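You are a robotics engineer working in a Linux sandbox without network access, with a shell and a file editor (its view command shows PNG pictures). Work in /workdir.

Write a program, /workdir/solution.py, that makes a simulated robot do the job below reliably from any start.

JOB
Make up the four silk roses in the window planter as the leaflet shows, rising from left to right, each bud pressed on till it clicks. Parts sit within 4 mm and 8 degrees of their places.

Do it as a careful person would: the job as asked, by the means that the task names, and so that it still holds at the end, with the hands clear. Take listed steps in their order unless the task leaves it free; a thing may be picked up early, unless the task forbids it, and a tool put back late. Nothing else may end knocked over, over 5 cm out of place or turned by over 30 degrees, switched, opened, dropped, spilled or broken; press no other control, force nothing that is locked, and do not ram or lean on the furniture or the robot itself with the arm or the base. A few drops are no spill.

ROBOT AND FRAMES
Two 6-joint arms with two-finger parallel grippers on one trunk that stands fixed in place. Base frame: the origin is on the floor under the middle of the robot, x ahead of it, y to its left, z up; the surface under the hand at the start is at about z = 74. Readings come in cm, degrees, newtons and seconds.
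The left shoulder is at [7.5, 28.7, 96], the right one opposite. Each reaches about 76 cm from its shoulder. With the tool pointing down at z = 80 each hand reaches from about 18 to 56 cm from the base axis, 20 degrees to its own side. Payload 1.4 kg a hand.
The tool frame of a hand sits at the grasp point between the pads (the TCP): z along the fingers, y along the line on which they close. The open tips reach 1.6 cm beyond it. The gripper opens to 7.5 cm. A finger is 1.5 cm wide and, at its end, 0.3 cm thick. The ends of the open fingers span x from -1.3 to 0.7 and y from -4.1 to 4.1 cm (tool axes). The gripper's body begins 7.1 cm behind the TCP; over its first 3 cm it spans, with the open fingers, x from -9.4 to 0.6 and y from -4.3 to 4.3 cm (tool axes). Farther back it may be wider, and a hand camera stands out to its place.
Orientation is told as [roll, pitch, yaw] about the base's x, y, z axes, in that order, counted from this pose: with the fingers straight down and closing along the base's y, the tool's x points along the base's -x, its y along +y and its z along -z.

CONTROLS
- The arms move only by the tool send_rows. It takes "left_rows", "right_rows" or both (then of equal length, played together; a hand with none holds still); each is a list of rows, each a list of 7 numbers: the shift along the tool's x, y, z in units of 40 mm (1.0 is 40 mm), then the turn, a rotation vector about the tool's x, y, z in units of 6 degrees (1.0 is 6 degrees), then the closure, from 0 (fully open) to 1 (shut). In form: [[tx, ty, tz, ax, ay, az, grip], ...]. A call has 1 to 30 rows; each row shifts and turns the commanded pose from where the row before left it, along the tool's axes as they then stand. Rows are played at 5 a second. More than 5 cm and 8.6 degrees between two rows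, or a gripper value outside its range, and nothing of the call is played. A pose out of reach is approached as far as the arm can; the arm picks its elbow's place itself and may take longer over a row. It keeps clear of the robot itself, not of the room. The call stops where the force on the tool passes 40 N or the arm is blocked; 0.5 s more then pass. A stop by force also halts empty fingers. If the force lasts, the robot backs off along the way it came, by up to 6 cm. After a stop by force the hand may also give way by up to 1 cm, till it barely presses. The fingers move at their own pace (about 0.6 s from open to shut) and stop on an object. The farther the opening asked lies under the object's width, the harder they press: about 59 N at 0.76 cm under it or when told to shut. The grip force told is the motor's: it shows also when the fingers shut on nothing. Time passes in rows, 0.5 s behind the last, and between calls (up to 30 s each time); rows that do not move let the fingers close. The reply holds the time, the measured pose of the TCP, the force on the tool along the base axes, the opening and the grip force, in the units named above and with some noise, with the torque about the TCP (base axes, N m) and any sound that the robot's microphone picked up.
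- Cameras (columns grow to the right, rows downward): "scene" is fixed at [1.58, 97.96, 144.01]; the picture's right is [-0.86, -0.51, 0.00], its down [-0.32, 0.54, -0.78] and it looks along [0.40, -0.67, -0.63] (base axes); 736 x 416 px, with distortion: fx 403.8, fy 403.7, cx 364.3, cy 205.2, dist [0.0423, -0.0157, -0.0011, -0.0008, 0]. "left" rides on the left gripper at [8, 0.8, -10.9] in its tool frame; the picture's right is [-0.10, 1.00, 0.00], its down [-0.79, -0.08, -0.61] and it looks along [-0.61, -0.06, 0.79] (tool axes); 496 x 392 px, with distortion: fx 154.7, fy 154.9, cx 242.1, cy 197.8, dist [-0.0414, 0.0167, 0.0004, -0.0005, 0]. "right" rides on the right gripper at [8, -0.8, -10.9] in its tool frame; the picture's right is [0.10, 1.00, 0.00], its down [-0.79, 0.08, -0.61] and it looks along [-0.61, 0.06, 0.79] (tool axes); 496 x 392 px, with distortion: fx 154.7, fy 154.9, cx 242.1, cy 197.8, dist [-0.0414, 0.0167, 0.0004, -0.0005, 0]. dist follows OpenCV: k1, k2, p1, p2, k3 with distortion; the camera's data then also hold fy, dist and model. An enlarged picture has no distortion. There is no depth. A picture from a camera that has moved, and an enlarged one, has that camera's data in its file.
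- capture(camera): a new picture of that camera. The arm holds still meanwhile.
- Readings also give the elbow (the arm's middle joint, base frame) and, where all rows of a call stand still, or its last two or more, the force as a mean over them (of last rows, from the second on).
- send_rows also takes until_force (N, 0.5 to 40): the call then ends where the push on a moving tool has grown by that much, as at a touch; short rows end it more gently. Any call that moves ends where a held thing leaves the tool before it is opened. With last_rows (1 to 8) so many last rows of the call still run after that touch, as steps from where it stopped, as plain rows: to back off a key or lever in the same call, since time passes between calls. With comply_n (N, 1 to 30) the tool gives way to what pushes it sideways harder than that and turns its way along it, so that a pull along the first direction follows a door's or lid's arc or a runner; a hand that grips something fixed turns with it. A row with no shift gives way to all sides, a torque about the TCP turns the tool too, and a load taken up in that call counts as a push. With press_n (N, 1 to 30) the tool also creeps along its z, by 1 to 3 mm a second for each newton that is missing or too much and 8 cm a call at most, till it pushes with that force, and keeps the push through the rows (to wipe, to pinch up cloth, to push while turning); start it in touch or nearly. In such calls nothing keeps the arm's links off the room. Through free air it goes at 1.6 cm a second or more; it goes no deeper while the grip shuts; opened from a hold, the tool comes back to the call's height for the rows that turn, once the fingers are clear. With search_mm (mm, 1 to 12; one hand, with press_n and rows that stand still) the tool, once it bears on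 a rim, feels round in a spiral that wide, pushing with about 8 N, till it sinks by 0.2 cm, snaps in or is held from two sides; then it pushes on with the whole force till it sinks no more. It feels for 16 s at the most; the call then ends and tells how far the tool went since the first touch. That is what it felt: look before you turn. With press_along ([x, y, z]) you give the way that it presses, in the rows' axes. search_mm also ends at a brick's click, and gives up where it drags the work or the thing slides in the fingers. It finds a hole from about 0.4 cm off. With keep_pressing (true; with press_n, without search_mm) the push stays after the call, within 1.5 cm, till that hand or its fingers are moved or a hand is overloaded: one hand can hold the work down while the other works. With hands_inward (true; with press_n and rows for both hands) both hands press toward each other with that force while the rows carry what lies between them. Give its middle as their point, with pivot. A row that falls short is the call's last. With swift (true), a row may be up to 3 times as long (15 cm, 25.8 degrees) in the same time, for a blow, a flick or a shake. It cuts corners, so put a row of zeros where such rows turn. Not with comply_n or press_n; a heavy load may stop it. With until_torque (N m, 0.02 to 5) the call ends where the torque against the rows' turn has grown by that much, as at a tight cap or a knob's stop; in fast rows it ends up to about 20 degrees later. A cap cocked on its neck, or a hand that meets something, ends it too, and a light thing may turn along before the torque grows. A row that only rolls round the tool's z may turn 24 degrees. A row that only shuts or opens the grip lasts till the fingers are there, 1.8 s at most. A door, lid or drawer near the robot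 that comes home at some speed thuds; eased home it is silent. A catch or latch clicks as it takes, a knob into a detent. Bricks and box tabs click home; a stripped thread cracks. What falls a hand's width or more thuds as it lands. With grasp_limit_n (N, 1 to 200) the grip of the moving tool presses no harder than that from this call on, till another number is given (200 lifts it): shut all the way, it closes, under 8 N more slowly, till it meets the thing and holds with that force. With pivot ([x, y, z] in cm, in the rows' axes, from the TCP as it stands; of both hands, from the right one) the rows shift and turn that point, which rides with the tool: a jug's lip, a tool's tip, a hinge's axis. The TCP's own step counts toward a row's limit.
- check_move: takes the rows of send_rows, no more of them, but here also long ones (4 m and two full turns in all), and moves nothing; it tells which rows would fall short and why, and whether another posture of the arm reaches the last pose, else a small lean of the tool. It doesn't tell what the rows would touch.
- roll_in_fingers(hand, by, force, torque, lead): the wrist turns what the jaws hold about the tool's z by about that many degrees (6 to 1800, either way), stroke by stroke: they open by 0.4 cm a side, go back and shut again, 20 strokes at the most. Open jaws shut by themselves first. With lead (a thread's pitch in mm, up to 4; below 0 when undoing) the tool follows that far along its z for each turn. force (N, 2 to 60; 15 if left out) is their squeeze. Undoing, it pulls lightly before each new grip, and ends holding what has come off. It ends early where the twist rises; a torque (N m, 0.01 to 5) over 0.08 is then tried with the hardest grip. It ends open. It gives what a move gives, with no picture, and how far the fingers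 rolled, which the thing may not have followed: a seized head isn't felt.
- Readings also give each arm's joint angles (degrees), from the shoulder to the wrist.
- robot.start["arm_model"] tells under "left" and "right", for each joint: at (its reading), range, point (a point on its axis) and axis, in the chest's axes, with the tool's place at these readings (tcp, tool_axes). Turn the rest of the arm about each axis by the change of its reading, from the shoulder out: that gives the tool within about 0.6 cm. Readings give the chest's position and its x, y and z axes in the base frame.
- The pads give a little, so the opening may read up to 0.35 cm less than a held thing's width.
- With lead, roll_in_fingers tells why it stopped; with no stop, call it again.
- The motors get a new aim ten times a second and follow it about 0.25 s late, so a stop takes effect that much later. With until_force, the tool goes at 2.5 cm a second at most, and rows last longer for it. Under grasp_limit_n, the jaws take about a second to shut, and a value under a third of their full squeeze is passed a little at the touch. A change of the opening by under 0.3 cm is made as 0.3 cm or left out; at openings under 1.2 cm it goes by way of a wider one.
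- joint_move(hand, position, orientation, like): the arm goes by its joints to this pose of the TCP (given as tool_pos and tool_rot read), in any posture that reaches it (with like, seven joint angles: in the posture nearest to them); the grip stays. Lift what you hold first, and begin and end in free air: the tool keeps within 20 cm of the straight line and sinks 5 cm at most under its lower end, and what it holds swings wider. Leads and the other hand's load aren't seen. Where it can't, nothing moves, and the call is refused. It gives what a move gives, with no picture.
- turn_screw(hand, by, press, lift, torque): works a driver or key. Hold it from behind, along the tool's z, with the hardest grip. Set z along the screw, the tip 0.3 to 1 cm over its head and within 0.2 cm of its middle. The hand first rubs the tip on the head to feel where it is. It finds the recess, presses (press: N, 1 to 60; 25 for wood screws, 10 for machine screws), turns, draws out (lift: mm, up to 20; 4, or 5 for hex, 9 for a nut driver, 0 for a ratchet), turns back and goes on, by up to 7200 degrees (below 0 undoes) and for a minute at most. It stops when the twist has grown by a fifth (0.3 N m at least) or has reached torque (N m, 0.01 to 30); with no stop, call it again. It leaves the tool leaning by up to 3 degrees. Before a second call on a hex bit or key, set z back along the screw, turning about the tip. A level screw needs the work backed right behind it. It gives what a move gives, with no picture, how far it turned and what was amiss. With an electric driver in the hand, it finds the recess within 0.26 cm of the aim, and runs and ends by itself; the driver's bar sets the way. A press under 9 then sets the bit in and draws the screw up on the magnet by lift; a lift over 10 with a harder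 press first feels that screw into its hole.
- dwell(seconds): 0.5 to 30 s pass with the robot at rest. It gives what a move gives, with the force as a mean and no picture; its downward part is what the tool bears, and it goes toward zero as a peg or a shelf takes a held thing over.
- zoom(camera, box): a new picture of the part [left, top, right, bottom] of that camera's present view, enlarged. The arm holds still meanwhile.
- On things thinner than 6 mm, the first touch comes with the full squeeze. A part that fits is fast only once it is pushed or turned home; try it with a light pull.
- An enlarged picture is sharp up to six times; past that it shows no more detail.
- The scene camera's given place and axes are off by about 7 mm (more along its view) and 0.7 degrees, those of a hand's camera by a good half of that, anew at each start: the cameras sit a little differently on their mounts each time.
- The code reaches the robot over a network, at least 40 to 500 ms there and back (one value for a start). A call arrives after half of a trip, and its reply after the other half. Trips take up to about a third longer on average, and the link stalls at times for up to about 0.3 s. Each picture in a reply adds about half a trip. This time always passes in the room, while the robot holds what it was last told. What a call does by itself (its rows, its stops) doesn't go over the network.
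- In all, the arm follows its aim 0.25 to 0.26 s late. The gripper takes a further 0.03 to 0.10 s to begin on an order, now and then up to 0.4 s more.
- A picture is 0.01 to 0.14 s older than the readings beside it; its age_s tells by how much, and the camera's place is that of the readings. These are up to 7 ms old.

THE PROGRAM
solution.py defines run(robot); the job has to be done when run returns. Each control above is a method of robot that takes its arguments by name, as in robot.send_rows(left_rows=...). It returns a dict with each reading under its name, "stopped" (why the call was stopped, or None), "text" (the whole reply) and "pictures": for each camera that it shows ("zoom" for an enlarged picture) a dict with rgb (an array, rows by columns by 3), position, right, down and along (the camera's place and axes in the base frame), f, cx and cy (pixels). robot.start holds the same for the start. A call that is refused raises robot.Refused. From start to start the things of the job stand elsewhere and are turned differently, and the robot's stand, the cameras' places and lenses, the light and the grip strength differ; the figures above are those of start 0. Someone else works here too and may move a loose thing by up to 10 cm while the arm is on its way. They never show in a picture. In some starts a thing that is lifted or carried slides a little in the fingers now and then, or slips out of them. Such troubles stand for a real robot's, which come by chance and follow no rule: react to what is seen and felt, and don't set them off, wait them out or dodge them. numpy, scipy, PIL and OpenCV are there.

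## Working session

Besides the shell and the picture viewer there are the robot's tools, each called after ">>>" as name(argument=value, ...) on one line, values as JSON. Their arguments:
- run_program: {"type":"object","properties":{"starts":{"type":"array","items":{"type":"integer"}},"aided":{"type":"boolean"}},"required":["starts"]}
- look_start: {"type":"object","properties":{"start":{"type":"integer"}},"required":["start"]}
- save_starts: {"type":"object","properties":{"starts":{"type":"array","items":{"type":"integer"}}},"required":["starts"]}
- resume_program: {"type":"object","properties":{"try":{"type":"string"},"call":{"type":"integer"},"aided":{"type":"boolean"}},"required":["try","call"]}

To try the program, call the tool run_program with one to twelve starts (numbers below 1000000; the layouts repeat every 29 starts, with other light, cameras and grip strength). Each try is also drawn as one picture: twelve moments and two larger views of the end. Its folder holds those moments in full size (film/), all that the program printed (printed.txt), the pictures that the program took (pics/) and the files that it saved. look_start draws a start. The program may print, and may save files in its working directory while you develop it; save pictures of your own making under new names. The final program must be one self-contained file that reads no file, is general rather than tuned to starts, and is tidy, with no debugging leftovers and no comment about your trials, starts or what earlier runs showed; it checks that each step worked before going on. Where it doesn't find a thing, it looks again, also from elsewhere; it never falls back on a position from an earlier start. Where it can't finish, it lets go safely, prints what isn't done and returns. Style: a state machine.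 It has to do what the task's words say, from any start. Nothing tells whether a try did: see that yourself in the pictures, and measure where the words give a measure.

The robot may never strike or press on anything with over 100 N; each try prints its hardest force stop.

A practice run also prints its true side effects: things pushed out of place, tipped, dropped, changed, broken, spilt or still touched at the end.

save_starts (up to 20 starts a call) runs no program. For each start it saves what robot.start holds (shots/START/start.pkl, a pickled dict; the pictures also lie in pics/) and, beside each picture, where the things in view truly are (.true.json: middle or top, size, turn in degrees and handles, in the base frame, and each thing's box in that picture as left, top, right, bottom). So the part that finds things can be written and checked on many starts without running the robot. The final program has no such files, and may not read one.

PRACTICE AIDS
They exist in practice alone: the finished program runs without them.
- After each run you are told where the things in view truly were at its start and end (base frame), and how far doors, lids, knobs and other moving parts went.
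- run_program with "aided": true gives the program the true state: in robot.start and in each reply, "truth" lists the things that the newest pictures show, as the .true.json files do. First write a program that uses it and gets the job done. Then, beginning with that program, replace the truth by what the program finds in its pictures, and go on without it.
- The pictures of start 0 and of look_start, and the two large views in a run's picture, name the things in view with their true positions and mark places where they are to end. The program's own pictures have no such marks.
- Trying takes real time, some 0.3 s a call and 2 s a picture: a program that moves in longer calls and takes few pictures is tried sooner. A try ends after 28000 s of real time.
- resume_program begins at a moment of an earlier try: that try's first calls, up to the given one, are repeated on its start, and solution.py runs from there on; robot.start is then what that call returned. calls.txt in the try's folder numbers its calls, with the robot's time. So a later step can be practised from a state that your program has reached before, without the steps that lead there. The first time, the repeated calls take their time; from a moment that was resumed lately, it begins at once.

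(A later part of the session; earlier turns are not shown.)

```bash
cd /workdir && cat src/60_arm.py src/70_plan.py
```

```text
# ---------------------------------------------------------------------------------------------
# Moving an arm
# ---------------------------------------------------------------------------------------------

class Trouble(Exception):
    """A step has not worked."""


TREMBLE = np.outer([0, 2.2, -2.0, 1.8, -1.6, 1.45, -1.3, 1.15, -1.0, 0.8, -0.6, 0], [1, 1, -1, 1, 1, 1])
STIFFNESS = np.array([80.0, 80.0, 80.0, 10.0, 10.0, 10.0])            # N m per radian
MOST_GIVE = 15.5 * DEG                   # with a joint much farther from its aim, the arm counts as blocked
PICTURE, PICTURE_CENTRE, FOCAL_LENGTH = np.array([496, 392]), np.array([245, 197]), 153.0
WIDE_BOXES = ([0, 10, 248, 206], [248, 10, 496, 206])


def dead_band(side, q):
    """How far friction holds each joint back; it grows with the joint's load."""
    load = abs(gravity_torques(side, q))
    return np.minimum([0.2, 0.07, 0.05, 0.2, 0.3, 0.32] + load * [0, 0.076, 0.068, 0.3, 0.3, 0], 1.05) * DEG


def raised(tools, height):
    """The hand so far above these poses; close to the robot it also backs away from the deck."""
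    away = np.clip(DECK.high[0] + 6.5 - tools[..., 0, 3:], 0, np.maximum(0.8 * (height - 1.2), 0))
    return shifted(tools, height * Z + away * X)


class Arm:
    """One arm, moved by the true poses of its hand. It leads its aim by what friction holds back."""

    def __init__(self, robot, side):
        self.robot, self.side, self.model = robot, side, ArmModel(side)
        self.other = None
        self.read(robot.start)
        self.goal = self.aim = self.q    # the joint readings that are wanted, and those that are commanded
        self.closure = 1 - self.opening / FULL_OPEN
        self.part = self.hold = None     # what the hand holds, and its pose in the tool frame
        self.clicked = False

    def read(self, reply):
        R = Rotation.from_euler("xyz", reply[f"{self.side}_tool_rot"], degrees=True).as_matrix() @ TOOL_DOWN
        self.q = joints_for(self.side, pose(R, reply[f"{self.side}_tool_pos"]))
        self.force = np.array(reply.get(f"{self.side}_mean force", reply[f"{self.side}_ft_force"]))  #DEV
        self.opening = reply[f"{self.side}_gripper_width"]

    @property
    def tool(self):
        return self.model.tool(self.q)

    @property
    def held(self):
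        return self.tool @ self.hold

    def play(self, aims, **options):
        path = np.array([self.aim, *aims])
        steps = inverse(forward(self.side, path[:-1])) @ forward(self.side, path[1:])
        long = np.flatnonzero((norm(steps[:, :3, 3]) > 4.9) | (norm(rotvec(steps[:, :3, :3])) > 8.4 * DEG))
        aims = np.insert(path[1:], long, (path[long] + path[long + 1]) / 2, axis=0)
        for first in range(0, len(aims), 30):
            poses = forward(self.side, np.array([self.aim, *aims[first:first + 30]]))
            steps = inverse(poses[:-1]) @ poses[1:]
            rows = np.c_[steps[:, :3, 3] / 4, rotvec(steps[:, :3, :3]) / (6 * DEG),
                         np.full(len(steps), np.clip(self.closure, 0, 1))]
            reply = self.robot.send_rows(**{f"{self.side}_rows": rows.tolist()}, **options)
            self.aim = aims[first + len(rows) - 1]
            self.read(reply)
            self.other.read(reply)
            self.clicked |= any(sound in str(reply.get("heard")) for sound in ("click", "snap"))
            if reply["stopped"] or "out of reach" in reply["text"]:
                self.goal = self.aim = self.q
                raise Trouble(f"the {self.side} arm was stopped: {reply['stopped'] or 'out of reach'}")

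    def follow(self, path, pace, settle=False):
        """Goes through joint readings at about pace (cm a row); with settle it ends in a fading tremble."""
        path = np.array([self.goal, *path])
        poses = forward(self.side, path)
        steps = inverse(poses[:-1]) @ poses[1:]
        turns = np.maximum(norm(rotvec(steps[:, :3, :3])), abs(np.diff(path, axis=0)).max(1))
        way = np.r_[0, np.cumsum(np.maximum(norm(steps[:, :3, 3]), turns / (1.8 * DEG)) + 1e-9)]
        s = np.linspace(0, 1, int(way[-1] / pace) + 2)
        s = s - 0.3 * np.sin(2 * np.pi * s) / (2 * np.pi)
        rows = np.array([np.interp(s * way[-1], way, joint) for joint in path.T]).T
        leads = np.clip(np.diff(rows, axis=0) / (0.06 * DEG), -1, 1)
        bands, self.goal = dead_band(self.side, rows[1:]), path[-1]
        self.play([*rows[1:] + leads * bands, *(self.goal + TREMBLE * bands[-1] if settle else ())])

    def line(self, T, pace=1.0, settle=False):
        self.follow(self.model.joints(straight(self.model.tool(self.goal), T)), pace, settle)

    def poise(self, T, tolerance):
        """Brings the hand to T through free air. Trembling frees the joints, and so shows where the aim truly is."""
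        for _ in range(3):
            self.line(T, settle=True)
            tip = self.hold[:3, 3] if self.part else np.zeros(3)
            note('poise', transform(self.tool - T, tip))  #DEV
            if norm(transform(self.tool - T, tip)) < tolerance:
                break
            self.goal = self.aim = self.aim + np.clip(0.7 * (self.q - self.aim), -3 * DEG, 3 * DEG)

    def rise(self, start, height):
        """Goes up from the pose start by so much, or as far as it reaches."""
        tools = raised(start, np.arange(0.4, height + 0.4, 0.4)[:, None])
        if len(tools) and (reached := self.model.slack(tools) > DEG).any():
            self.follow(self.model.joints(tools[reached]), 1.0)

    def lower(self, T, settle=False):
        """Brings the held part gently toward T and returns how far above it the part stays."""
        self.line(T @ inverse(self.hold), 0.3, settle)
        return (self.held - T)[2, 3]

    def bear(self, force):
        """Sets the aim so far beyond the goal that the hand, held up there, pushes with this force (N)."""
        tips = transform(self.model.tool(self.goal + np.r_[np.zeros((1, 6)), 1e-4 * np.eye(6)]), self.hold[:3, 3])
        torques = (tips[1:] - tips[0]) / 1e-4 @ force / 100
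        give = torques * (1 / STIFFNESS + self.model.errors[6:12])
        give *= MOST_GIVE / max(abs(give).max(), MOST_GIVE)
        self.shift_aim(self.goal + give + np.tanh(torques / 0.2) * dead_band(self.side, self.goal) / 2)

    def relax(self):
        """Takes the aim back to where the hand is, so that it pushes on nothing."""
        self.goal = self.q
        self.shift_aim(self.goal)

    def shift_aim(self, aim):
        self.play(np.linspace(self.aim, aim, int(abs(aim - self.aim).max() / DEG) + 2)[1:])

    def grip(self, force):
        self.closure = 1.0
        self.play([self.aim] * 2, grasp_limit_n=force)

    def spans(self, shape):
        """Whether the fingers are as far apart as they are on such a part."""
        return max(shape.grip_width - 0.7, 0.15) < self.opening < shape.grip_width + 0.45

    def open(self, width):
        self.closure = 1 - width / FULL_OPEN
        self.play([self.aim] * 2)

    def zoom(self, box):
        picture = self.robot.zoom(camera=self.side, box=[int(round(b)) for b in box])["pictures"]["zoom"]
        return View(self.model, picture, self.opening, (self.other.model, self.other.q, self.other.opening))

    def look(self, points, margin):
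        """An enlarged picture of the points and of so much around them."""
        local = transform(inverse(self.model.camera(self.q)), points)
        pixels = local[:, :2] / np.maximum(local[:, 2:], 1) * FOCAL_LENGTH + PICTURE_CENTRE
        needed = np.ptp(pixels, axis=0) + 2 * margin * FOCAL_LENGTH / max(local[:, 2].mean(), 1)
        size = PICTURE * np.clip((needed / PICTURE).max(), 1 / 6, 0.7)
        corner = np.clip((pixels.min(0) + pixels.max(0) - size) / 2, 0, PICTURE - size)
        return self.zoom([*corner, *corner + size])


# ---------------------------------------------------------------------------------------------
# Planning: free ways, viewpoints and grasps
# ---------------------------------------------------------------------------------------------

SPINS = spun(np.arange(30) * 12 * DEG)
GRIP_POINTS = {(-0.25, 0, 0.8): 0.0, (-0.05, 0, 1.25): 2.5}           # in the tool frame, each with its cost
TUCKED = np.array([-20, 110, 60, 0, 0]) * DEG
HOVER = 6.0                              # how high a hand waits over a grasp
REGRASP_COST = 4.0
FINGER_BEADS = 44


def hand_beads(opening):
    """Balls (centre in the tool frame, radius) that fill the fingers, the gripper and the camera."""
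    heights, back, front, _ = np.array(FINGER_SECTIONS[::-1]).T
    beads = []
    for z, count in ((1.45, 3), (0.9, 3), (0.2, 3), (-0.7, 3), (-1.8, 3), (-3.2, 3), (-5.2, 4)):
        r = 0.15 + 0.15 * (1.45 - z)
        across = np.linspace(np.interp(z, heights, back) + r, np.interp(z, heights, front) - r, count)
        beads += [(x, side * (opening / 2 + r), z, r) for x in across for side in (-1, 1)]
    beads += [(x, y, -8.3, 2.2) for x in (-7.8, -4.4, -1.0) for y in (-2.8, 0, 2.8)]
    beads += [(-4.4, 0, z, 3.6) for z in (-12, -16.5)] + [(x, 0, -12, 1.0) for x in (0.3, 1.8, 3.3, 4.8, 6.3)]
    return np.array(beads + [(8.65, 0, -11.9, 1.9)])


def body_beads(model, tools, opening):
    """Centres and radii of balls that fill the whole arm, for each pose of its hand."""
    shoulder, elbow, pitch, _, _ = link_frames(model.side, model.posture(tools), model.flaws)
    hand = hand_beads(opening)
    links = [transform(shoulder, np.outer([12, 19, 26], Z)), transform(elbow, np.outer([7, 13, 19, 25], Z)),
             transform(pitch, [(0, 0, 4), (-4, 0, WRIST_LINK), (-7.5, 0, WRIST_LINK)])]
    return np.concatenate([transform(tools, hand[:, :3]), *links], -2), np.r_[hand[:, 3], np.full(10, 4.2)]


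def own_gaps(model, tools):
    """The room between the hand and the robot's body, both truly and as the robot reckons it from its readings."""
    shoulder, *_, read = link_frames(model.side, model.posture(tools) - model.errors[:6])
    beads, upper_arm = hand_beads(FULL_OPEN), Block(np.eye(4), [-4.7, -4.7, 0], [4.7, 4.7, UPPER_ARM], 4.7)
    distances = [block.distance(transform(hand, beads[:, :3])) for block in ROBOT_BLOCKS for hand in (read, tools)]
    distances.append(upper_arm.distance(transform(inverse(shoulder) @ read, beads[:, :3])))
    return (np.min(distances, 0) - beads[:, 3]).min(-1, keepdims=True) - 1.0


def seat_spins(shape):
    """The turns, against the planter, with which a part may sit on its rose."""
    return SPINS[::15] @ spun(LEAF_HEADING) if shape is SPRIG else SPINS


@functools.cache
def grasps_of(shape):
    """Poses of the hand in the part's frame, by spin and by kind, and what each costs (infinite: it won't do)."""
    kinds = [(pose(R, height * Z - R @ point), cost + 0.7 * rank) for rank, height in enumerate(shape.grip_heights)
             for point, cost in GRIP_POINTS.items() for R in about(1, np.arange(-180, 180, 9) * DEG) @ TOOL_DOWN]
    spins, costs = SPINS, np.tile([cost for _, cost in kinds], (len(SPINS), 1))
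    if shape is CALYX:                   # the pads take it by the sepals' tips, which may lie off its middle
        tips = 1.8 * about(2, np.arange(5) * 72 * DEG)[:, :, 1] @ SPINS[:, :3, :3]
        x, y = tips[..., 0], tips[..., 1]
        touched = (y > y.max(1, keepdims=True) - 0.05) | (y < y.min(1, keepdims=True) + 0.05)
        spins = SPINS @ pose(np.eye(3), np.outer(np.mean(x, 1, where=touched), X))
        costs[touched.sum(1) > 2] += 0.5
    grasps = spins[:, None] @ np.array([grasp for grasp, _ in kinds])
    jutting = shape.skin[norm(shape.skin[:, :2]) > shape.grip_width / 2 + 0.17]
    if len(jutting):
        beads = hand_beads(shape.grip_width)
        gaps = cKDTree(jutting).query(transform(grasps, beads[:, :3]), distance_upper_bound=4)[0] - beads[:, 3]
        costs += np.where(gaps.min(-1) > 0.1, 30 * np.maximum(0.45 - gaps.min(-1), 0), np.inf)
    return grasps, costs


class Planner:
    def __init__(self, world, arms):
        self.world, self.arms, self.random = world, arms, np.random.default_rng(0)

    def clearance(self, arm, points, other_tool=None, **options):
        """How far the points are from all things and, given the pose of its hand, from the other arm."""
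        gaps = self.world.clearance(points, **options)
        if other_tool is not None:
            centres, radii = body_beads(arm.other.model, other_tool, arm.other.opening)
            distances, nearest = cKDTree(centres.reshape(-1, 3)).query(points, distance_upper_bound=14)
            gaps = np.minimum(gaps, distances - 1.7 * radii[nearest % len(radii)])
        return gaps

    def gaps(self, arm, tools, opening, **options):
        """The room around each ball of the arm, for each pose of its hand."""
        centres, radii = body_beads(arm.model, tools, opening)
        return np.concatenate([self.clearance(arm, centres, **options) - radii, own_gaps(arm.model, tools)], -1)

    def in_the_way(self, arm, tool):
        """Whether the other arm stands near the direct way to this pose of the hand."""
        centres, radii = body_beads(arm.model, arm.model.tool(np.linspace(arm.q, arm.model.joints(tool), 9)[2:]), FULL_OPEN)
        others, _ = body_beads(arm.other.model, arm.other.tool, FULL_OPEN)
        return (cKDTree(others).query(centres)[0] - radii).min() < 11

    def route(self, arm, goal):
        """Joint readings along a free way to the goal, over raised postures where need be; None if there is none."""
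        def detours(q):
            tucked = np.r_[q[0], TUCKED]
            raised = shifted(arm.model.tool(q), np.outer([4, 9, 16], Z))
            return [q, *arm.model.joints(raised)[arm.model.slack(raised) > DEG], (q + tucked) / 2, tucked,
                    *(q - np.outer([10, 22, 35], np.eye(6)[1]) * DEG)]

        def steps(a, b):
            return np.linspace(a, b, int(abs(a - b).max() / (2 * DEG)) + 2)[1:]

        def room(path):
            tools = arm.model.tool(path)
            gaps = self.gaps(arm, tools, arm.opening, other_tool=arm.other.tool).min(1)
            if arm.part:
                load = transform(tools @ arm.hold, arm.part.shape.marrow)
                gaps = np.minimum(gaps, self.clearance(arm, load, other_tool=arm.other.tool).min(1))
            return gaps

        def cost(a, b):
            gaps = room(steps(a, b))
            return len(gaps) + 2 * (np.maximum(3.5 - gaps, 0) ** 2).sum() + 500 * np.maximum(0.6 - gaps, 0).sum()

        starts, ends = ([(cost(q, via), via) for via in detours(q)] for q in (arm.q, goal))
        pairs = [(out + back, a, b) for out, a in starts for back, b in ends]
        least, path = np.inf, None
        for known, a, b in sorted(pairs, key=lambda pair: pair[0]):
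            if known + len(steps(a, b)) < least and (total := known + cost(a, b)) < least:
                least, path = total, np.concatenate([steps(arm.q, a), steps(a, b), steps(b, goal)])
        gaps = room(path)
        return path if gaps.min() > min(gaps[0], gaps[-1], 0) - 0.3 else None

    def viewpoint(self, arm, point, distance, slope, tried, drawback=None, but=(), other_tool=None):
        """Cost and pose of the hand for a clear look down at the point, at about this distance and slope.

        The look is to differ from those from the places tried; drawback tells what else each place costs.
        """
        low, high = [-np.pi, slope - 15 * DEG, 1, -50 * DEG, 0], [np.pi, slope + 20 * DEG, 2.6, 50 * DEG, 80 * DEG]
        bearing, dip, stretch, turn, pitch = self.random.uniform(low, high, (16000, 5)).T
        eyes = point - (distance * stretch)[:, None] * (about(2, bearing) @ about(1, dip) @ X)
        R, camera = about(2, bearing + turn) @ about(1, -pitch) @ TOOL_DOWN, arm.model.camera_in_tool()
        tools = pose(R, eyes - R @ camera[:3, 3])
        local = transform(inverse(tools @ camera), point)
        column, row = local[:, :2].T / np.maximum(local[:, 2], 1e-3)
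        usable = (abs(column) < 0.8) & (row > -0.85) & (row < -0.4) & (arm.model.slack(tools) > 5 * DEG)
        tools, eyes, costs = tools[usable], eyes[usable], (1.5 * stretch + ((dip - slope) / (25 * DEG)) ** 2)[usable]
        for eye in tried:
            costs += 2.5 * np.exp(-(angle_between(eyes - point, eye - point) / (25 * DEG)) ** 2)
        other_tool = arm.other.tool if other_tool is None else other_tool
        lines = point + unit(eyes - point)[:, None] * np.r_[-12:0:3, 3:distance:1.5][:, None]
        costs += 0.6 * np.clip(2.5 - self.clearance(arm, lines, other_tool, but=but), 0, 2.5).sum(1)
        costs += drawback(eyes) if drawback else 0
        costs[self.gaps(arm, tools, FULL_OPEN, other_tool=other_tool).min(1) < 2.5] = np.inf
        return (costs.min(), tools[costs.argmin()]) if usable.any() else (np.inf, None)

    def hand_costs(self, arm, tools, opening, lift, but=()):
        """What it costs to come down from so high to each pose of the hand; infinite where it can't be done."""
        costs = np.full(tools.shape[:-2], np.inf)
        slack = np.minimum(arm.model.slack(tools), arm.model.slack(raised(tools, lift)))
        usable = (slack > 4 * DEG) & (tools[..., 2, 2] < 0.1)
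        tools = tools[usable]
        eyes = transform(tools, arm.model.camera_in_tool()[:3, 3]) + Z
        unseen = sum(block.crossed(eyes, transform(tools, Z)) for block in (self.world.planter, self.world.rack, DECK))
        gaps = self.gaps(arm, tools, opening, but=but, lift=lift, far=6.0)
        for height in np.linspace(0, lift, 5)[1:]:
            close = gaps[:, -1] < 6
            gaps[close, -1:] = np.minimum(gaps[close, -1:], own_gaps(arm.model, raised(tools[close], height)))
        gaps[:, FINGER_BEADS:] -= 0.3
        tight = np.where(gaps.min(1) > -0.2, 10 * (np.maximum(0.7 - gaps, 0) ** 3).sum(1), np.inf)
        costs[usable] = 8 * DEG / slack[usable] + (tools[:, 2, 1] / 0.35) ** 2 + 2 * unseen + tight
        return costs

    def fitting_costs(self, arm, part, rose, tools):
        """The same at the part's seat. A hand that leans outward sees best, but its soft wrist can't press far out."""
        costs = self.hand_costs(arm, tools, part.shape.open_width, part.shape.hover, [part, *self.world.rose(rose)[:1]])
        lean = np.arctan2(-tools[..., 2, 0], -tools[..., 2, 2]) / DEG
        costs += np.where(lean > -12, ((lean - 32) / 20) ** 2 + (np.minimum(lean, 0) / 7) ** 2, np.inf)
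        if part.shape is BUD:
            lever = norm(tools[..., :2, :3] @ (WRIST_TO_TCP + (WRIST_LINK + 0.8) * Z))
            costs += np.interp(lever, [11.5, 15], [0, 6])
        return costs

    def seats(self, part, rose):
        return self.world.mouth(rose, part.shape) @ shifted(seat_spins(part.shape), -part.shape.depth * Z)

    def grasp_costs(self, part, T, but=()):
        """By arm, spin and kind, the cost of each grasp of the part at T."""
        grasps, own = grasps_of(part.shape)
        costs = np.array([own, own])
        for arm, cost in zip(self.arms, costs):
            cost[own < np.inf] += self.hand_costs(arm, T @ grasps[own < np.inf], part.shape.open_width, HOVER, but)
        return costs

    def direct_costs(self, part, rose):
        """By arm, spin and kind of grasp, the cost of fitting the part to the rose."""
        tools = self.seats(part, rose)[0] @ grasps_of(part.shape)[0]
        costs = np.array([self.fitting_costs(arm, part, rose, tools) for arm in self.arms])
        return best_of_alike(costs, len(seat_spins(part.shape)))

    def rests(self, part, direct, lying):
        """Poses in which the part may be set down, the cost from each on, and that of each grasp by way of them."""
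        shape, poses, costs = part.shape, [], []
        for spot in self.world.free_spots(part, 6) if shape not in STEMS else ():
            poses += list(shifted(SPINS, spot))
            first = self.grasp_costs(part, poses[-len(SPINS)], [part])
            own = np.nan_to_num(grasps_of(shape)[1], posinf=1e3)
            costs += [np.roll(first - own, -k, 1) + own for k in range(len(SPINS))]
        for spot in self.world.free_spots(part, 4) if lying or shape in STEMS else ():
            for R in SPINS[::3, :3, :3] @ shape.lying:
                T = pose(R, spot - R @ shape.middle * [1, 1, 0] - (shape.skin @ R[2]).min() * Z)
                alike = SPINS[::len(SPINS) // (shape.leaves or len(SPINS))]
                poses += list(T @ alike)
                costs += [self.grasp_costs(part, T, [part])] * len(alike)
        poses, costs = np.array(poses), best_of_alike(np.array(costs), shape.leaves or len(SPINS))
        costs[self.world.clearance(transform(poses, shape.marrow), [part], table=False).min(1) < 1.2] = np.inf
        by_rest = np.inf
        for _ in range(3):
            onward = (costs + np.minimum(direct, by_rest)).min((1, 2, 3)) + REGRASP_COST
            by_rest = (costs + onward[:, None, None, None]).min(0)
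        return poses, onward, by_rest

    def shut_in(self):
        """Each loose part that will be far harder to reach once the roses stand, with the rose that it may go on."""
        later = Planner(copy.copy(self.world), self.arms)
        later.world.parts = []
        for index, part in enumerate(self.world.parts):
            if part.T is not None and part.shape not in STEMS:
                later.world.parts.append(part)
                if (cost := later.grasp_costs(part, part.T).min() - 5) > 0:
                    if cost > self.grasp_costs(part, part.T).min():
                        yield index % 4, part
                later.world.parts.pop()
            later.world.parts.append(replace(part, T=later.seats(part, index % 4)[0], rose=index % 4))

    def best_grasp(self, parts, rose, tried, aside):
        """Cost, part, arm and grasp for bringing one of these like parts to the rose, with aside by way of the table.

        The hand's pose is to differ from those tried.
        """
        direct, plans = self.direct_costs(parts[0], rose), []
        here = {part: self.grasp_costs(part, part.T) for part in parts}
        for part, tool in itertools.product(parts, tried):
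            change = inverse(tool) @ part.T @ grasps_of(part.shape)[0] - np.eye(4)
            here[part] += 4 * np.exp(-((change / [0.5, 0.5, 0.5, 3]) ** 2).sum((-1, -2)))
        for regrasp, lying in ((False, False), (True, False), (True, True))[aside:]:
            for part in parts:
                costs = here[part] + (self.rests(part, direct, lying)[2] if regrasp else direct)
                side, spin, kind = np.unravel_index(costs.argmin(), costs.shape)
                plans.append((costs.min(), part, self.arms[side], grasps_of(part.shape)[0][spin, kind]))
            best = min(plans, key=lambda plan: plan[0])
            if best[0] < here[best[1]].min() + direct.min() + REGRASP_COST * (1 + 2 * regrasp):
                break
        return best

    def best_place(self, arm, rose, aside):
        """The pose to which the held part goes next, and whether that is its seat on the rose (never with aside)."""
        part, grasp = arm.part, inverse(arm.hold)
        seats, direct = self.seats(part, rose), self.direct_costs(part, rose)
        costs = self.fitting_costs(arm, part, rose, seats @ grasp)
        best = np.inf if aside else costs.min() - 1, seats[costs.argmin()], True
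        for lying in (False, True):
            if best[0] < direct.min() + REGRASP_COST * (1 + 2 * lying):
                break
            poses, onward, _ = self.rests(part, direct, lying)
            beads = hand_beads(part.shape.open_width)
            drops = np.maximum(TABLE_Z + 0.2 - (transform(poses @ grasp, beads[:, :3])[..., 2] - beads[:, 3]).min(1), 0)
            poses = shifted(poses, np.outer(drops, Z))
            costs = np.minimum(onward, 1e3) + 30 * drops
            costs += self.hand_costs(arm, poses @ grasp, part.shape.open_width, HOVER)
            best = min(best, (costs.min(), poses[costs.argmin()], False), key=lambda place: place[0])
        if best[0] == np.inf:
            raise Trouble(f"there is no place for the {part}")
        return best[1:]


def best_of_alike(costs, count):
    """For costs by spin and kind, the least among the count spins that come to the same."""
    folded = costs.reshape(*costs.shape[:-2], count, -1, costs.shape[-1])
    return np.broadcast_to(folded.min(-3, keepdims=True), folded.shape).reshape(costs.shape).copy()
```

```bash
cd /workdir && cat src/50_world.py
```

```text
# ---------------------------------------------------------------------------------------------
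# The map of the table
# ---------------------------------------------------------------------------------------------

class Block:
    """A box, from low to high in the frame T, whose edges may be rounded."""
    rounding = 0  #DEV

    def __init__(self, T, low, high, rounding=0.0):
        self.T, self.low, self.high, self.rounding = T, np.array(low, float), np.array(high, float), rounding
        self.corners = transform(T, corners(low, high))

    def distance(self, points):
        local = transform(inverse(self.T), points)
        beyond = np.maximum(local - self.high, self.low - local) + self.rounding
        return norm(np.maximum(beyond, 0)) + np.minimum(beyond.max(-1), 0) - self.rounding

    def crossed(self, starts, ends):
        """Whether the lines from starts to ends pass through it."""
        starts, ends = transform(inverse(self.T), starts), transform(inverse(self.T), ends)
        a, b = ((side - starts) / (ends - starts + 1e-9) for side in (self.low, self.high))
        return np.maximum(np.minimum(a, b).max(-1), 0) < np.minimum(np.maximum(a, b).min(-1), 1)


@dataclass(eq=False)
class Part:
    shape: Shape
    colour: int
    T: np.ndarray = None                 # None while it is lost or in a hand
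    rose: int = None                     # which rose it is part of, once it sits there

    def __str__(self):
        return COLOUR_NAMES[self.colour] + self.shape.name

    @property
    def middle(self):
        return transform(self.T, self.shape.middle)

    def pieces(self):
        return self.shape.pieces(self.colour)


STANDING = [1e-4, 1e-4, 0.3, 0.6, 0.6, 0.3]                        # spreads for fit_outline
ON_TABLE = [1e-4, 1e-4, 0.05, 0.6, 0.6, 0.05]
LEANING = [1.5 * DEG, 1.5 * DEG, 1e-4, 0.5, 0.5, 0.15]
ANYHOW = [0.4, 0.4, 0.4, 0.6, 0.6, 0.6]
RESTARTS = [about(axis, angle * DEG) for angle in (180, 90, -90, 30, -30, 180) for axis in range(3)]
# The robot's deck, which overhangs the table's edge, its mast and the columns under its shoulders.
DECK = Block(np.eye(4), [-20, -42.4, 79.5], [15.5, 42.4, 85])
ROBOT_BLOCKS = [DECK, Block(np.eye(4), [-12, -6, 0], [4, 6, 200]),
                *(Block(pose(np.eye(3), top), [-5.6, -5.6, -20], [5.6, 5.6, 5.6], 5.6) for top in SHOULDER.values())]


def colour_share(labels, colour):
    """For labels (views by places), how far the views agree that each place has the colour."""
    yes = (labels == colour).sum(0)
    no = ((labels == PLAIN) | (labels == WOOD) & (colour != WOOD)).sum(0)
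    return yes / (yes + 1.5 * no + 0.8) * (yes > 1)


def plan_view(views, z, cell, low=WORK_LOW, high=WORK_HIGH):
    """A grid over the table at height z, and each view's labels on it."""
    x, y = np.meshgrid(*(np.arange(a, b, cell) for a, b in zip(low, high)), indexing="ij")
    grid = np.stack([x, y, np.full(x.shape, z)], -1)
    labels = np.full((len(views), *x.shape), HIDDEN, np.uint8)
    for view, own in zip(views, labels):
        to_camera = view.T[:3, :3].T @ np.array([cell * Y, cell * X, grid[0, 0] - view.eye]).T
        warped = cv2.warpPerspective(view.labels, view.K @ to_camera, x.shape[::-1], borderValue=HIDDEN,
                                     flags=cv2.INTER_NEAREST | cv2.WARP_INVERSE_MAP)
        depth = x * view.T[0, 2] + y * view.T[1, 2] + view.depth(z * Z)
        np.copyto(own, warped, where=(depth > 2) & (depth < 62))
    return grid, labels


def match_figure(share, grid, centres, half):
    """Finds rectangles of these half sizes and centres, in a row from left to right, in a plan view.

    Returns how well they stand out and their pose on the table.
    """
    cell = norm(grid[1, 0] - grid[0, 0])
    steps = np.arange(-int(15 / cell), int(15 / cell) + 1) * cell
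    offsets = np.stack(np.meshgrid(steps, steps, indexing="ij"), -1)
    best = -1, None
    for R in about(2, np.arange(-150, -29, 2) * DEG):
        beyond = np.min([np.maximum(*(abs(offsets @ R[:2, :2] - centre) - half).T).T for centre in centres], 0)
        inside, border = np.clip(0.5 - beyond / cell, 0, 1), (beyond > 0) & (beyond < 1.2)
        kernel = (inside / inside.sum() - 0.6 * border / border.sum()).astype(np.float32)
        scores = cv2.filter2D(share.astype(np.float32) ** 2, -1, kernel, borderType=cv2.BORDER_REPLICATE)
        if scores.max() > best[0]:
            best = scores.max(), pose(R, [*grid.reshape(-1, 3)[scores.argmax(), :2], TABLE_Z])
    return best


def best_views(views, point, count):
    """Views that show the point large, from directions that differ."""
    views = [view for view in views if view.label_at(point) != HIDDEN]
    merit = np.array([view.f ** 0.5 / norm(point - view.eye) for view in views])
    chosen = []
    while len(chosen) < min(count, len(views)):
        chosen.append(views[merit.argmax()])
        merit[merit.argmax()] = -1
        merit *= [min(0.3 + angle_between(view.eye - point, chosen[-1].eye - point), 1) for view in views]
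    return chosen


def views_of(views, ends):
    """The best views of either end of a long thing."""
    return list(dict.fromkeys(view for end in ends for view in best_views(views, end, 4)))


def guess_poses(shape, anchors, share, grid):
    """A few unlike poses, each with its score, in which the shape just fills the places that have its colour."""
    cell, origin = norm(grid[1, 0, 0] - grid[0, 0, 0]), grid[0, 0, 0]
    turns, anchor = shape.attitudes(), shape.body[0].mean(0)
    strides = np.array(share.strides) // share.itemsize
    inside, outside = (np.rint((points - anchor) @ turns.swapaxes(1, 2) / cell).astype(int) @ strides
                       for points in (shape.marrow, shape.halo))
    scores = np.array([share.take(inside + index, mode="clip").mean(1)
                       - share.take(outside + index, mode="clip").mean(1) / 2
                       for index in np.rint((anchors - origin) / cell).astype(int) @ strides])
    lowest = anchors[:, 2:] + (turns[:, 2] @ (shape.skin - anchor).T).min(1) - TABLE_Z
    scores *= (lowest > -0.6) & (lowest < PLANTER_HEIGHT + 0.5)
    poses, scores, guesses = pose(turns, anchors[scores.argmax(0)] - turns @ anchor), scores.max(0), []
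    for kind in (turns[:, 2, 2] > 0.999, turns[:, 2, 2] < -0.999, True, True, True):
        best = (scores * kind).argmax()
        guesses.append((scores[best], shape, poses[best]))
        scores = scores * (angle_between(turns[:, :, 2], turns[best, :, 2]) > 35 * DEG)
    return guesses


class World:
    """Where things are."""

    def __init__(self):
        self.parts = [Part(shape, GREEN) for shape in STEMS + [SPRIG] * 4 + [CALYX] * 4]
        self.parts += [Part(shape, colour) for shape in (RING, BUD) for colour in ROSE_COLOURS]
        self.planter = self.rack = self.leaflet = self.table = None
        self.planter_sure, self.trays = False, []

    @property
    def mapped(self):
        return bool(self.planter and self.rack and self.leaflet)

    def placed(self, but=()):
        return [part for part in self.parts if part.T is not None and part not in but]

    def rose(self, index):
        """The parts that sit on this rose, from the stem up."""
        return [part for part in self.parts if part.rose == index]

    def mouth(self, index, shape):
        """Where such a part goes in or on the rose: the rim of its socket, or the tip of its stem."""
        height = 0 if shape in STEMS else STEMS[index].height - STEMS[index].depth
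        return self.planter.T @ pose(np.eye(3), SOCKETS[index] + height * Z)

    def perch(self, part):
        """The rose on which a loose part hangs, if any."""
        return next((index for index in range(4) if norm((part.T - self.mouth(index, part.shape))[:2, 3]) < 1
                     and part.T[2, 2] > 0.9), None)

    def loose_like(self, pattern, index):
        """The loose parts of the pattern's kind that this rose may get: one that hangs on it, else those on no rose."""
        parts = [part for part in self.placed()
                 if (part.shape, part.colour, part.rose) == (pattern.shape, pattern.colour, None)]
        return ([part for part in parts if self.perch(part) == index]
                or [part for part in parts if self.perch(part) is None])

    def set_planter(self, T):
        for part in self.placed():
            if part.rose is not None:
                part.T = T @ inverse(self.planter.T) @ part.T
        self.planter = Block(T, [*-PLANTER_HALF, 0], [*PLANTER_HALF, PLANTER_HEIGHT])
        self.planter_sure = True

    def ground(self, points):
        """The height of the planter, the rack or else the table under the points."""
        feet = points * [1, 1, 0] + (TABLE_Z + 1) * Z
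        return TABLE_Z + sum((block.distance(feet) < 0) * block.high[2] for block in (self.planter, self.rack))

    def clearance(self, points, but=(), lift=0.0, far=8.0, table=True):
        """How far the points stay from the table and all that is on it, up to far, as they come down by lift."""
        flat = points.reshape(-1, 3)
        gaps = np.minimum(flat[:, 2] - TABLE_Z * table, far)
        for block in (self.planter, self.rack, self.leaflet, *self.trays, *ROBOT_BLOCKS):
            near = ((flat > block.corners.min(0) - far) & (flat < block.corners.max(0) + far)).all(1)
            gaps[near] = np.minimum(gaps[near], block.distance(flat[near]))
        if skins := [transform(part.T, part.shape.skin) for part in self.placed(but)]:
            swept = np.concatenate(skins) - np.arange(0, lift + 0.1, 0.6)[:, None, None] * Z
            tree = cKDTree(swept.reshape(-1, 3), balanced_tree=False)
            gaps = np.minimum(gaps, tree.query(flat, eps=0.03, distance_upper_bound=far)[0])
        return gaps.reshape(points.shape[:-1])

    def clean(self, view, points, colours, but=(), around=1.0):
        """The view without what hides the points, or has one of the colours and lies behind them."""
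        middle = points.mean(0)
        sight, size = middle - view.eye, norm(points - middle).max()
        ends = points + 0.5 * unit(view.eye - points)
        ends[:, 2] = np.maximum(ends[:, 2], self.ground(middle)) + 0.3
        cover = [block.corners for block in (self.planter, self.rack, *self.trays) if block.crossed(view.eye, ends).any()]
        cover += [DECK.corners + 0.3 * X] if DECK.crossed(view.eye - 0.6 * X, points).any() else []
        behind = [(YELLOW, transform(self.planter.T, rim.points)) for rim in SOCKET_RIMS]
        for part in self.placed(but):
            line = part.middle - view.eye
            if angle_between(line, sight) < part.shape.extent / norm(line) + (size + around) / norm(sight):
                pieces = [transform(part.T, piece.points) for piece in part.pieces()]
                cover += pieces if norm(line) < norm(sight) else []
                behind += [(part.colour, piece) for piece in pieces]
        view = view.without_moss(transform(self.planter.T, MOSS)).without(cover)
        for colour in set(colours):
            view.hide([piece for own, piece in behind if own == colour], spare=list(set(colours) - {colour}))
        return view

    def find_room(self):
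        """The table surely reaches over all that lies between the things on it."""
        feet = [block.corners[::2] for block in (self.planter, self.rack, *self.trays)]
        hull = cv2.convexHull(np.vstack(feet + [part.middle for part in self.placed()])[:, :2].astype(np.float32))
        spots = lattice([*WORK_LOW, TABLE_Z], [*WORK_HIGH, TABLE_Z], 1.5)
        self.table = spots[[cv2.pointPolygonTest(hull, spot[:2], True) > 1.5 for spot in spots]]

    def free_spots(self, part, count):
        """Bare places on the table, first those that both arms reach well."""
        room = self.clearance(self.table + Z, [part], far=9.0, table=False)
        reach = np.max([norm((self.table - shoulder)[:, :2]) for shoulder in SHOULDER.values()], 0)
        merit, spots = room - 0.25 * np.maximum(reach - 46, 0), []
        for _ in range(count):
            spots.append(self.table[merit.argmax()])
            merit = merit - np.maximum(9 - norm(self.table - spots[-1]), 0)
        return spots

    def find_leaflet(self, spots):
        """The leaflet leans back by 30 degrees; most spots that the pictures share lie on its print."""
        spots = spots[(spots[:, 2] > TABLE_Z + 2) & (spots[:, 0] > 45)] - TABLE_Z * Z
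        best = 0
        for R in about(2, np.arange(-45, 45, 0.5) * DEG) @ about(1, 30 * DEG):
            local = spots @ R
            depth = np.median(local[:, 0])
            flat = abs(local[:, 0] - depth) < 0.5
            if flat.sum() > max(best, 40):
                best, across = flat.sum(), local[flat, 1]
                across = max((across[abs(across - y) < 21] for y in np.median(across) + np.arange(-15, 16)), key=len)
                right, left = np.percentile(across, [0.5, 99.5])
                half = max(left - right, 82 - (left - right)) / 2
                foot = R @ [depth, (left + right) / 2, depth * np.tan(30 * DEG)] + TABLE_Z * Z
                self.leaflet = Block(pose(R, foot), [-0.2, -half, -1], [8, half, 35])

    def find_rack(self, views):
        """Finds the rack by the row of stems in it."""
        layers = [plan_view(views, TABLE_Z + z, 0.25) for z in (4.5, 5.5, 6.5, 8, 10)]
        share = np.mean([colour_share(labels, GREEN) for _, labels in layers], 0)
        score, T = match_figure(share, layers[0][0], RACK_HOLES[:, :2], 0.3)
        if score > 0.08:
            self.rack = Block(T, [*-RACK_HALF, 0], [*RACK_HALF, RACK_HEIGHT])

    def find_trays(self, views):
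        grid, labels = plan_view(views, TABLE_Z + TRAY_HEIGHT, 0.3)
        share, self.trays = colour_share(labels, WOOD), []
        for half in TRAY_HALVES:
            for block in (self.rack, *self.trays):
                share[block.distance(grid) < 0.4] = 0
            score, T = match_figure(share, grid, [0], half)
            if score > 0.3:
                near = views_of(views, transform(T, [-9 * X, 9 * X]))
                boxes = [([*-size, 0], [*size, TRAY_HEIGHT]) for size in TRAY_HALVES]
                fit, box = max(((fit_outline([Piece(corners(*box), WOOD, 0.06)], T, near, ON_TABLE, slack=1.0), box)
                                for box in boxes), key=lambda pair: pair[0].merit)
                self.trays.append(Block(fit.T, *box))

    def find_planter(self, views):
        """Finds the planter by its four brass sockets."""
        grid, labels = plan_view(views, TABLE_Z + PLANTER_HEIGHT, 0.3)
        brass = colour_share(np.where(labels == GREEN, PLAIN, labels), YELLOW)
        _, T = match_figure(brass, grid, SOCKETS[:, :2], 0.85)
        near = [view.with_brass() for view in views_of(views, transform(T, SOCKETS[::3]))]
        fit = fit_outline(SOCKET_RIMS, T, near, STANDING, slack=0.8)
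        note('planter', fit, fit.T[:3, 3])  #DEV
        if fit.agreement > 0.45:
            self.set_planter(fit.T)

    def confirm_planter(self, view):
        """Puts the planter's place in doubt if the view shows that its sockets aren't there."""
        view = self.clean(view, transform(self.planter.T, SOCKETS), []).with_brass()
        fit = locate(SOCKET_RIMS, self.planter.T, view, reach=0.8)
        note('planter there', fit)  #DEV
        if fit.sought[0] > 6 and fit.agreement < 0.2 and view.f > 7 * norm(self.planter.T[:3, 3] - view.eye):
            self.planter_sure = False
        return self.planter_sure

    def find_stems(self, views, lost):
        """Finds which of the lost stems stands in which hole of the rack."""
        fits = []
        holes = transform(self.rack.T, RACK_HOLES)
        for k, hole in enumerate(holes):
            if all(norm(part.T[:3, 3] - hole) > 1.5 for part in self.placed()):
                line = hole + np.outer([4, 12, 19], Z)
                others = [lathe([(0.6, 0), (0.7, STEMS[-1].height)]) + other for other in np.delete(holes, k, 0)]
                near = [self.clean(view, line, [GREEN]).without(others) for view in best_views(views, line[1], 6)]
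                fits.append([fit_outline(above(stem.pieces(), RACK_HEIGHT), pose(np.eye(3), hole), near, LEANING)
                             for stem in lost])
        order = max(itertools.permutations(fits, len(lost)), default=[],
                    key=lambda rows: sum(row[k].merit for k, row in enumerate(rows)))
        for k, row in enumerate(order):
            if row[k].agreement > 0.35:
                lost[k].T = row[k].T

    def find_parts(self, views, parts, least=0.6):
        """Looks in the views for these lost parts, of whose outline at least this share has to show."""
        if stems := [part for part in parts if part.shape in STEMS]:
            self.find_stems(views, stems)
        for colour in (GREEN, *ROSE_COLOURS):
            lost = [part for part in parts if part.T is None and part.colour == colour]
            for spot in self.unexplained(views, colour) if lost else ():
                while lost and self.recognise(views, spot, lost, least):
                    lost = [part for part in lost if part.T is None]

    def unexplained(self, views, colour):
        """Places where the views agree on the colour, though nothing known lies there."""
        known = [transform(part.T, piece.points) for part in self.placed() for piece in part.pieces()]
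        known += [DECK.corners, *(transform(self.planter.T, rim.points) for rim in SOCKET_RIMS)]
        high = [view.without_moss(transform(self.planter.T, MOSS)).without(known) for view in views]
        low = [view.without([self.planter.corners, self.rack.corners]) for view in high]
        share = 0
        for height in (0.5, 1.1, 2.0, 3.0, 4.2, 5.7, 7.0):
            grid, labels = plan_view(high if height > RACK_HEIGHT else low, TABLE_Z + height, 0.35)
            borne = (self.leaflet.distance(grid) > 0.8) & (abs(TABLE_Z + height - 1.7 - self.ground(grid)) < 1.5)
            share = np.maximum(share, colour_share(labels, colour) * borne)
        share = ndimage.gaussian_filter(share, 0.7)
        peaks = (share > 0.42) & (share == ndimage.maximum_filter(share, 13))
        spots = []
        for spot in grid[peaks][np.argsort(-share[peaks])]:
            if all(norm(spot - other) > 2.5 for other in spots):
                spots.append(spot)
        return spots[:24]

    def recognise(self, views, spot, lost, least):
        """Tries the lost parts (all of one colour) in every attitude near the spot, and places the best."""
        colour, cell = lost[0].colour, 0.3
        shapes = list(dict.fromkeys(part.shape for part in lost))
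        foot = np.r_[spot[:2], self.ground(spot) + 0.6]
        views = [view for view in views if not any(block.crossed(view.eye, foot) for block in (self.planter, DECK))]
        views = [self.clean(view, np.array([foot + 3 * Z, foot + 8 * Z]), [colour], around=4)
                 for view in best_views(views, foot + 2 * Z, 9)]
        extent = max(shape.extent for shape in shapes)
        low, high = spot[:2] - 1.5 * extent - 2.5, spot[:2] + 1.5 * extent + 2.5
        bold = [view.thickened(colour, 0.18 * view.f / view.depth(foot)) for view in views]
        layers = [plan_view(bold, TABLE_Z + z, cell, low, high) for z in np.arange(-0.6, 2 * extent + 6, cell)]
        grid = np.stack([places for places, _ in layers], 2)
        share = ndimage.gaussian_filter(np.stack([colour_share(labels, colour) for _, labels in layers], 2), 0.5)
        near = share * (norm(grid[..., :2] - spot[:2]) < 2.5)
        solid = grid[near > max(0.4, 0.8 * near.max())]
        if len(solid) < 3:
            return False
        guesses = [guess for shape in shapes for guess in guess_poses(shape, thinned(solid, 90), share, grid)]
        enough = max(0.25, 0.8 * max(score for score, _, _ in guesses))
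        fits = [(self.fit_loose(shape, colour, T, views[:5]), shape) for score, shape, T in guesses if score > enough]
        for count, turn in enumerate(RESTARTS if fits else ()):
            fit, shape = max(fits, key=lambda pair: pair[0].merit)
            fits.append((self.fit_loose(shape, colour, fit.T @ turned(turn, shape.middle), views[:5]), shape))
            if fit.agreement > 0.8 and count >= (8 if shape is BUD else 1):
                break
        fits and note('best', *[(s.name, f, transform(f.T, s.middle), self.clearance(transform(f.T, s.skin)).min()) for f, s in [max(fits, key=lambda pair: pair[0].merit)]][0])  #DEV
        fits = [(fit, shape) for fit, shape in fits if fit.agreement > least and fit.doubt < 0.15
                and (fit.found > 0.6 * fit.sought).sum() > 1
                and abs(self.clearance(transform(fit.T, shape.skin)).min()) < 0.7]
        if fits:
            fit, shape = max(fits, key=lambda pair: pair[0].merit)
            part = next(part for part in lost if part.shape is shape)
            part.T = fit.T
            note('found', part, part.middle, angle_between(part.T[:3, 2], Z) / DEG, fit)  #DEV
        return bool(fits)

    def fit_loose(self, shape, colour, T, views, but=()):
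        """Fits a part that lies about; one that is nearly on end is taken to stand if it fits as well so."""
        views = [self.clean(view, transform(T, shape.marrow), [colour], but) for view in views]
        fit = fit_outline(shape.pieces(colour), T, views, ANYHOW, slack=min(0.2 * shape.extent, 0.8), steps=9)
        if shape not in STEMS and (fit.T[2, 2] > 0.97 if shape.leaves else abs(fit.T[2, 2]) > 0.7):
            R = swing(fit.T[:3, 2], np.sign(fit.T[2, 2]) * Z) @ fit.T[:3, :3]
            upright = pose(R, transform(fit.T, shape.middle) - R @ shape.middle)
            standing = fit_outline(shape.pieces(colour), upright, views, STANDING, slack=0.35, steps=5)
            if standing.agreement > fit.agreement - (0.06 if shape.leaves else 0.2):
                return standing
        return fit

    def confirm(self, part, view):
        """Measures a loose part's pose anew, or forgets it if the view shows that the part isn't there."""
        view = self.clean(view, transform(part.T, part.shape.marrow), [part.colour], [part])
        tilt = 0.12 if abs(part.T[2, 2]) < 0.99 else 1.5 * DEG
        fit = fit_outline(part.pieces(), part.T, [view], [tilt, tilt, 0.2, 0.3, 0.3, 0.17], slack=0.7)
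        note('confirm', fit, transform(fit.T, part.shape.middle) - part.middle)  #DEV
        shown = fit.found[0] > (0.5 if part.shape in STEMS else 0.68) * fit.sought[0] - 1
        part.T = fit.T if shown and norm(transform(fit.T - part.T, part.shape.middle)) < 0.7 else None
        return part.T is not None

    def rose_offset(self, index, part, T, views):
        """How far the rose is from its place on the map, if the part is at T; None if the views don't tell."""
        rose = [own for own in self.rose(index) if own is not part]
        pieces = above(part.shape.pieces(part.colour, T), TABLE_Z + PLANTER_HEIGHT)
        base = [piece for own in rose for piece in own.shape.pieces(own.colour, own.T)]
        mouth = self.mouth(index, part.shape)[:3, 3]
        part_views = [self.clean(view, transform(T, part.shape.marrow), [part.colour], [part]) for view in views]
        if rose:
            base = above(base, mouth[2] - SPIKE - 0.7)
            views = [self.clean(view, np.array([mouth, mouth - SPIKE * Z]), [own.colour for own in rose], [part, *rose])
                     for view in views]
        else:
            base = [replace(SOCKET_RIMS[index], points=transform(self.planter.T, SOCKET_RIMS[index].points))]
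            views = [self.clean(view, mouth[None], [], [part]).with_brass() for view in views]
        views = [view.without([piece.points for piece in pieces]) for view in views]
        return offset_between(pieces, part_views, base, views)

    def rose_twist(self, index, views):
        """How far the rose's leaves are turned from their place on the map; None if the views don't tell."""
        stem, sprig = self.rose(index)[:2]
        views = [self.clean(view, transform(sprig.T, SPRIG.skin), [GREEN], [stem, sprig]) for view in views]
        trials = [[locate(sprig.pieces(), T, view, (0.01, 0.01, 0.15), reach=0.8) for view in views]
                  for T in sprig.T @ spun(np.arange(-80, 91, 10) * DEG)]
        fit = max(max(trials, key=lambda fits: sum(fit.merit for fit in fits)), key=lambda fit: fit.merit)
        note('twist', fit, rotvec(fit.T[:3, :3] @ sprig.T[:3, :3].T)[2] / DEG, np.array([sum(f.merit for f in fits) for fits in trials]).round())  #DEV
        return rotvec(fit.T[:3, :3] @ sprig.T[:3, :3].T)[2] if fit.merit > 5 else None
```

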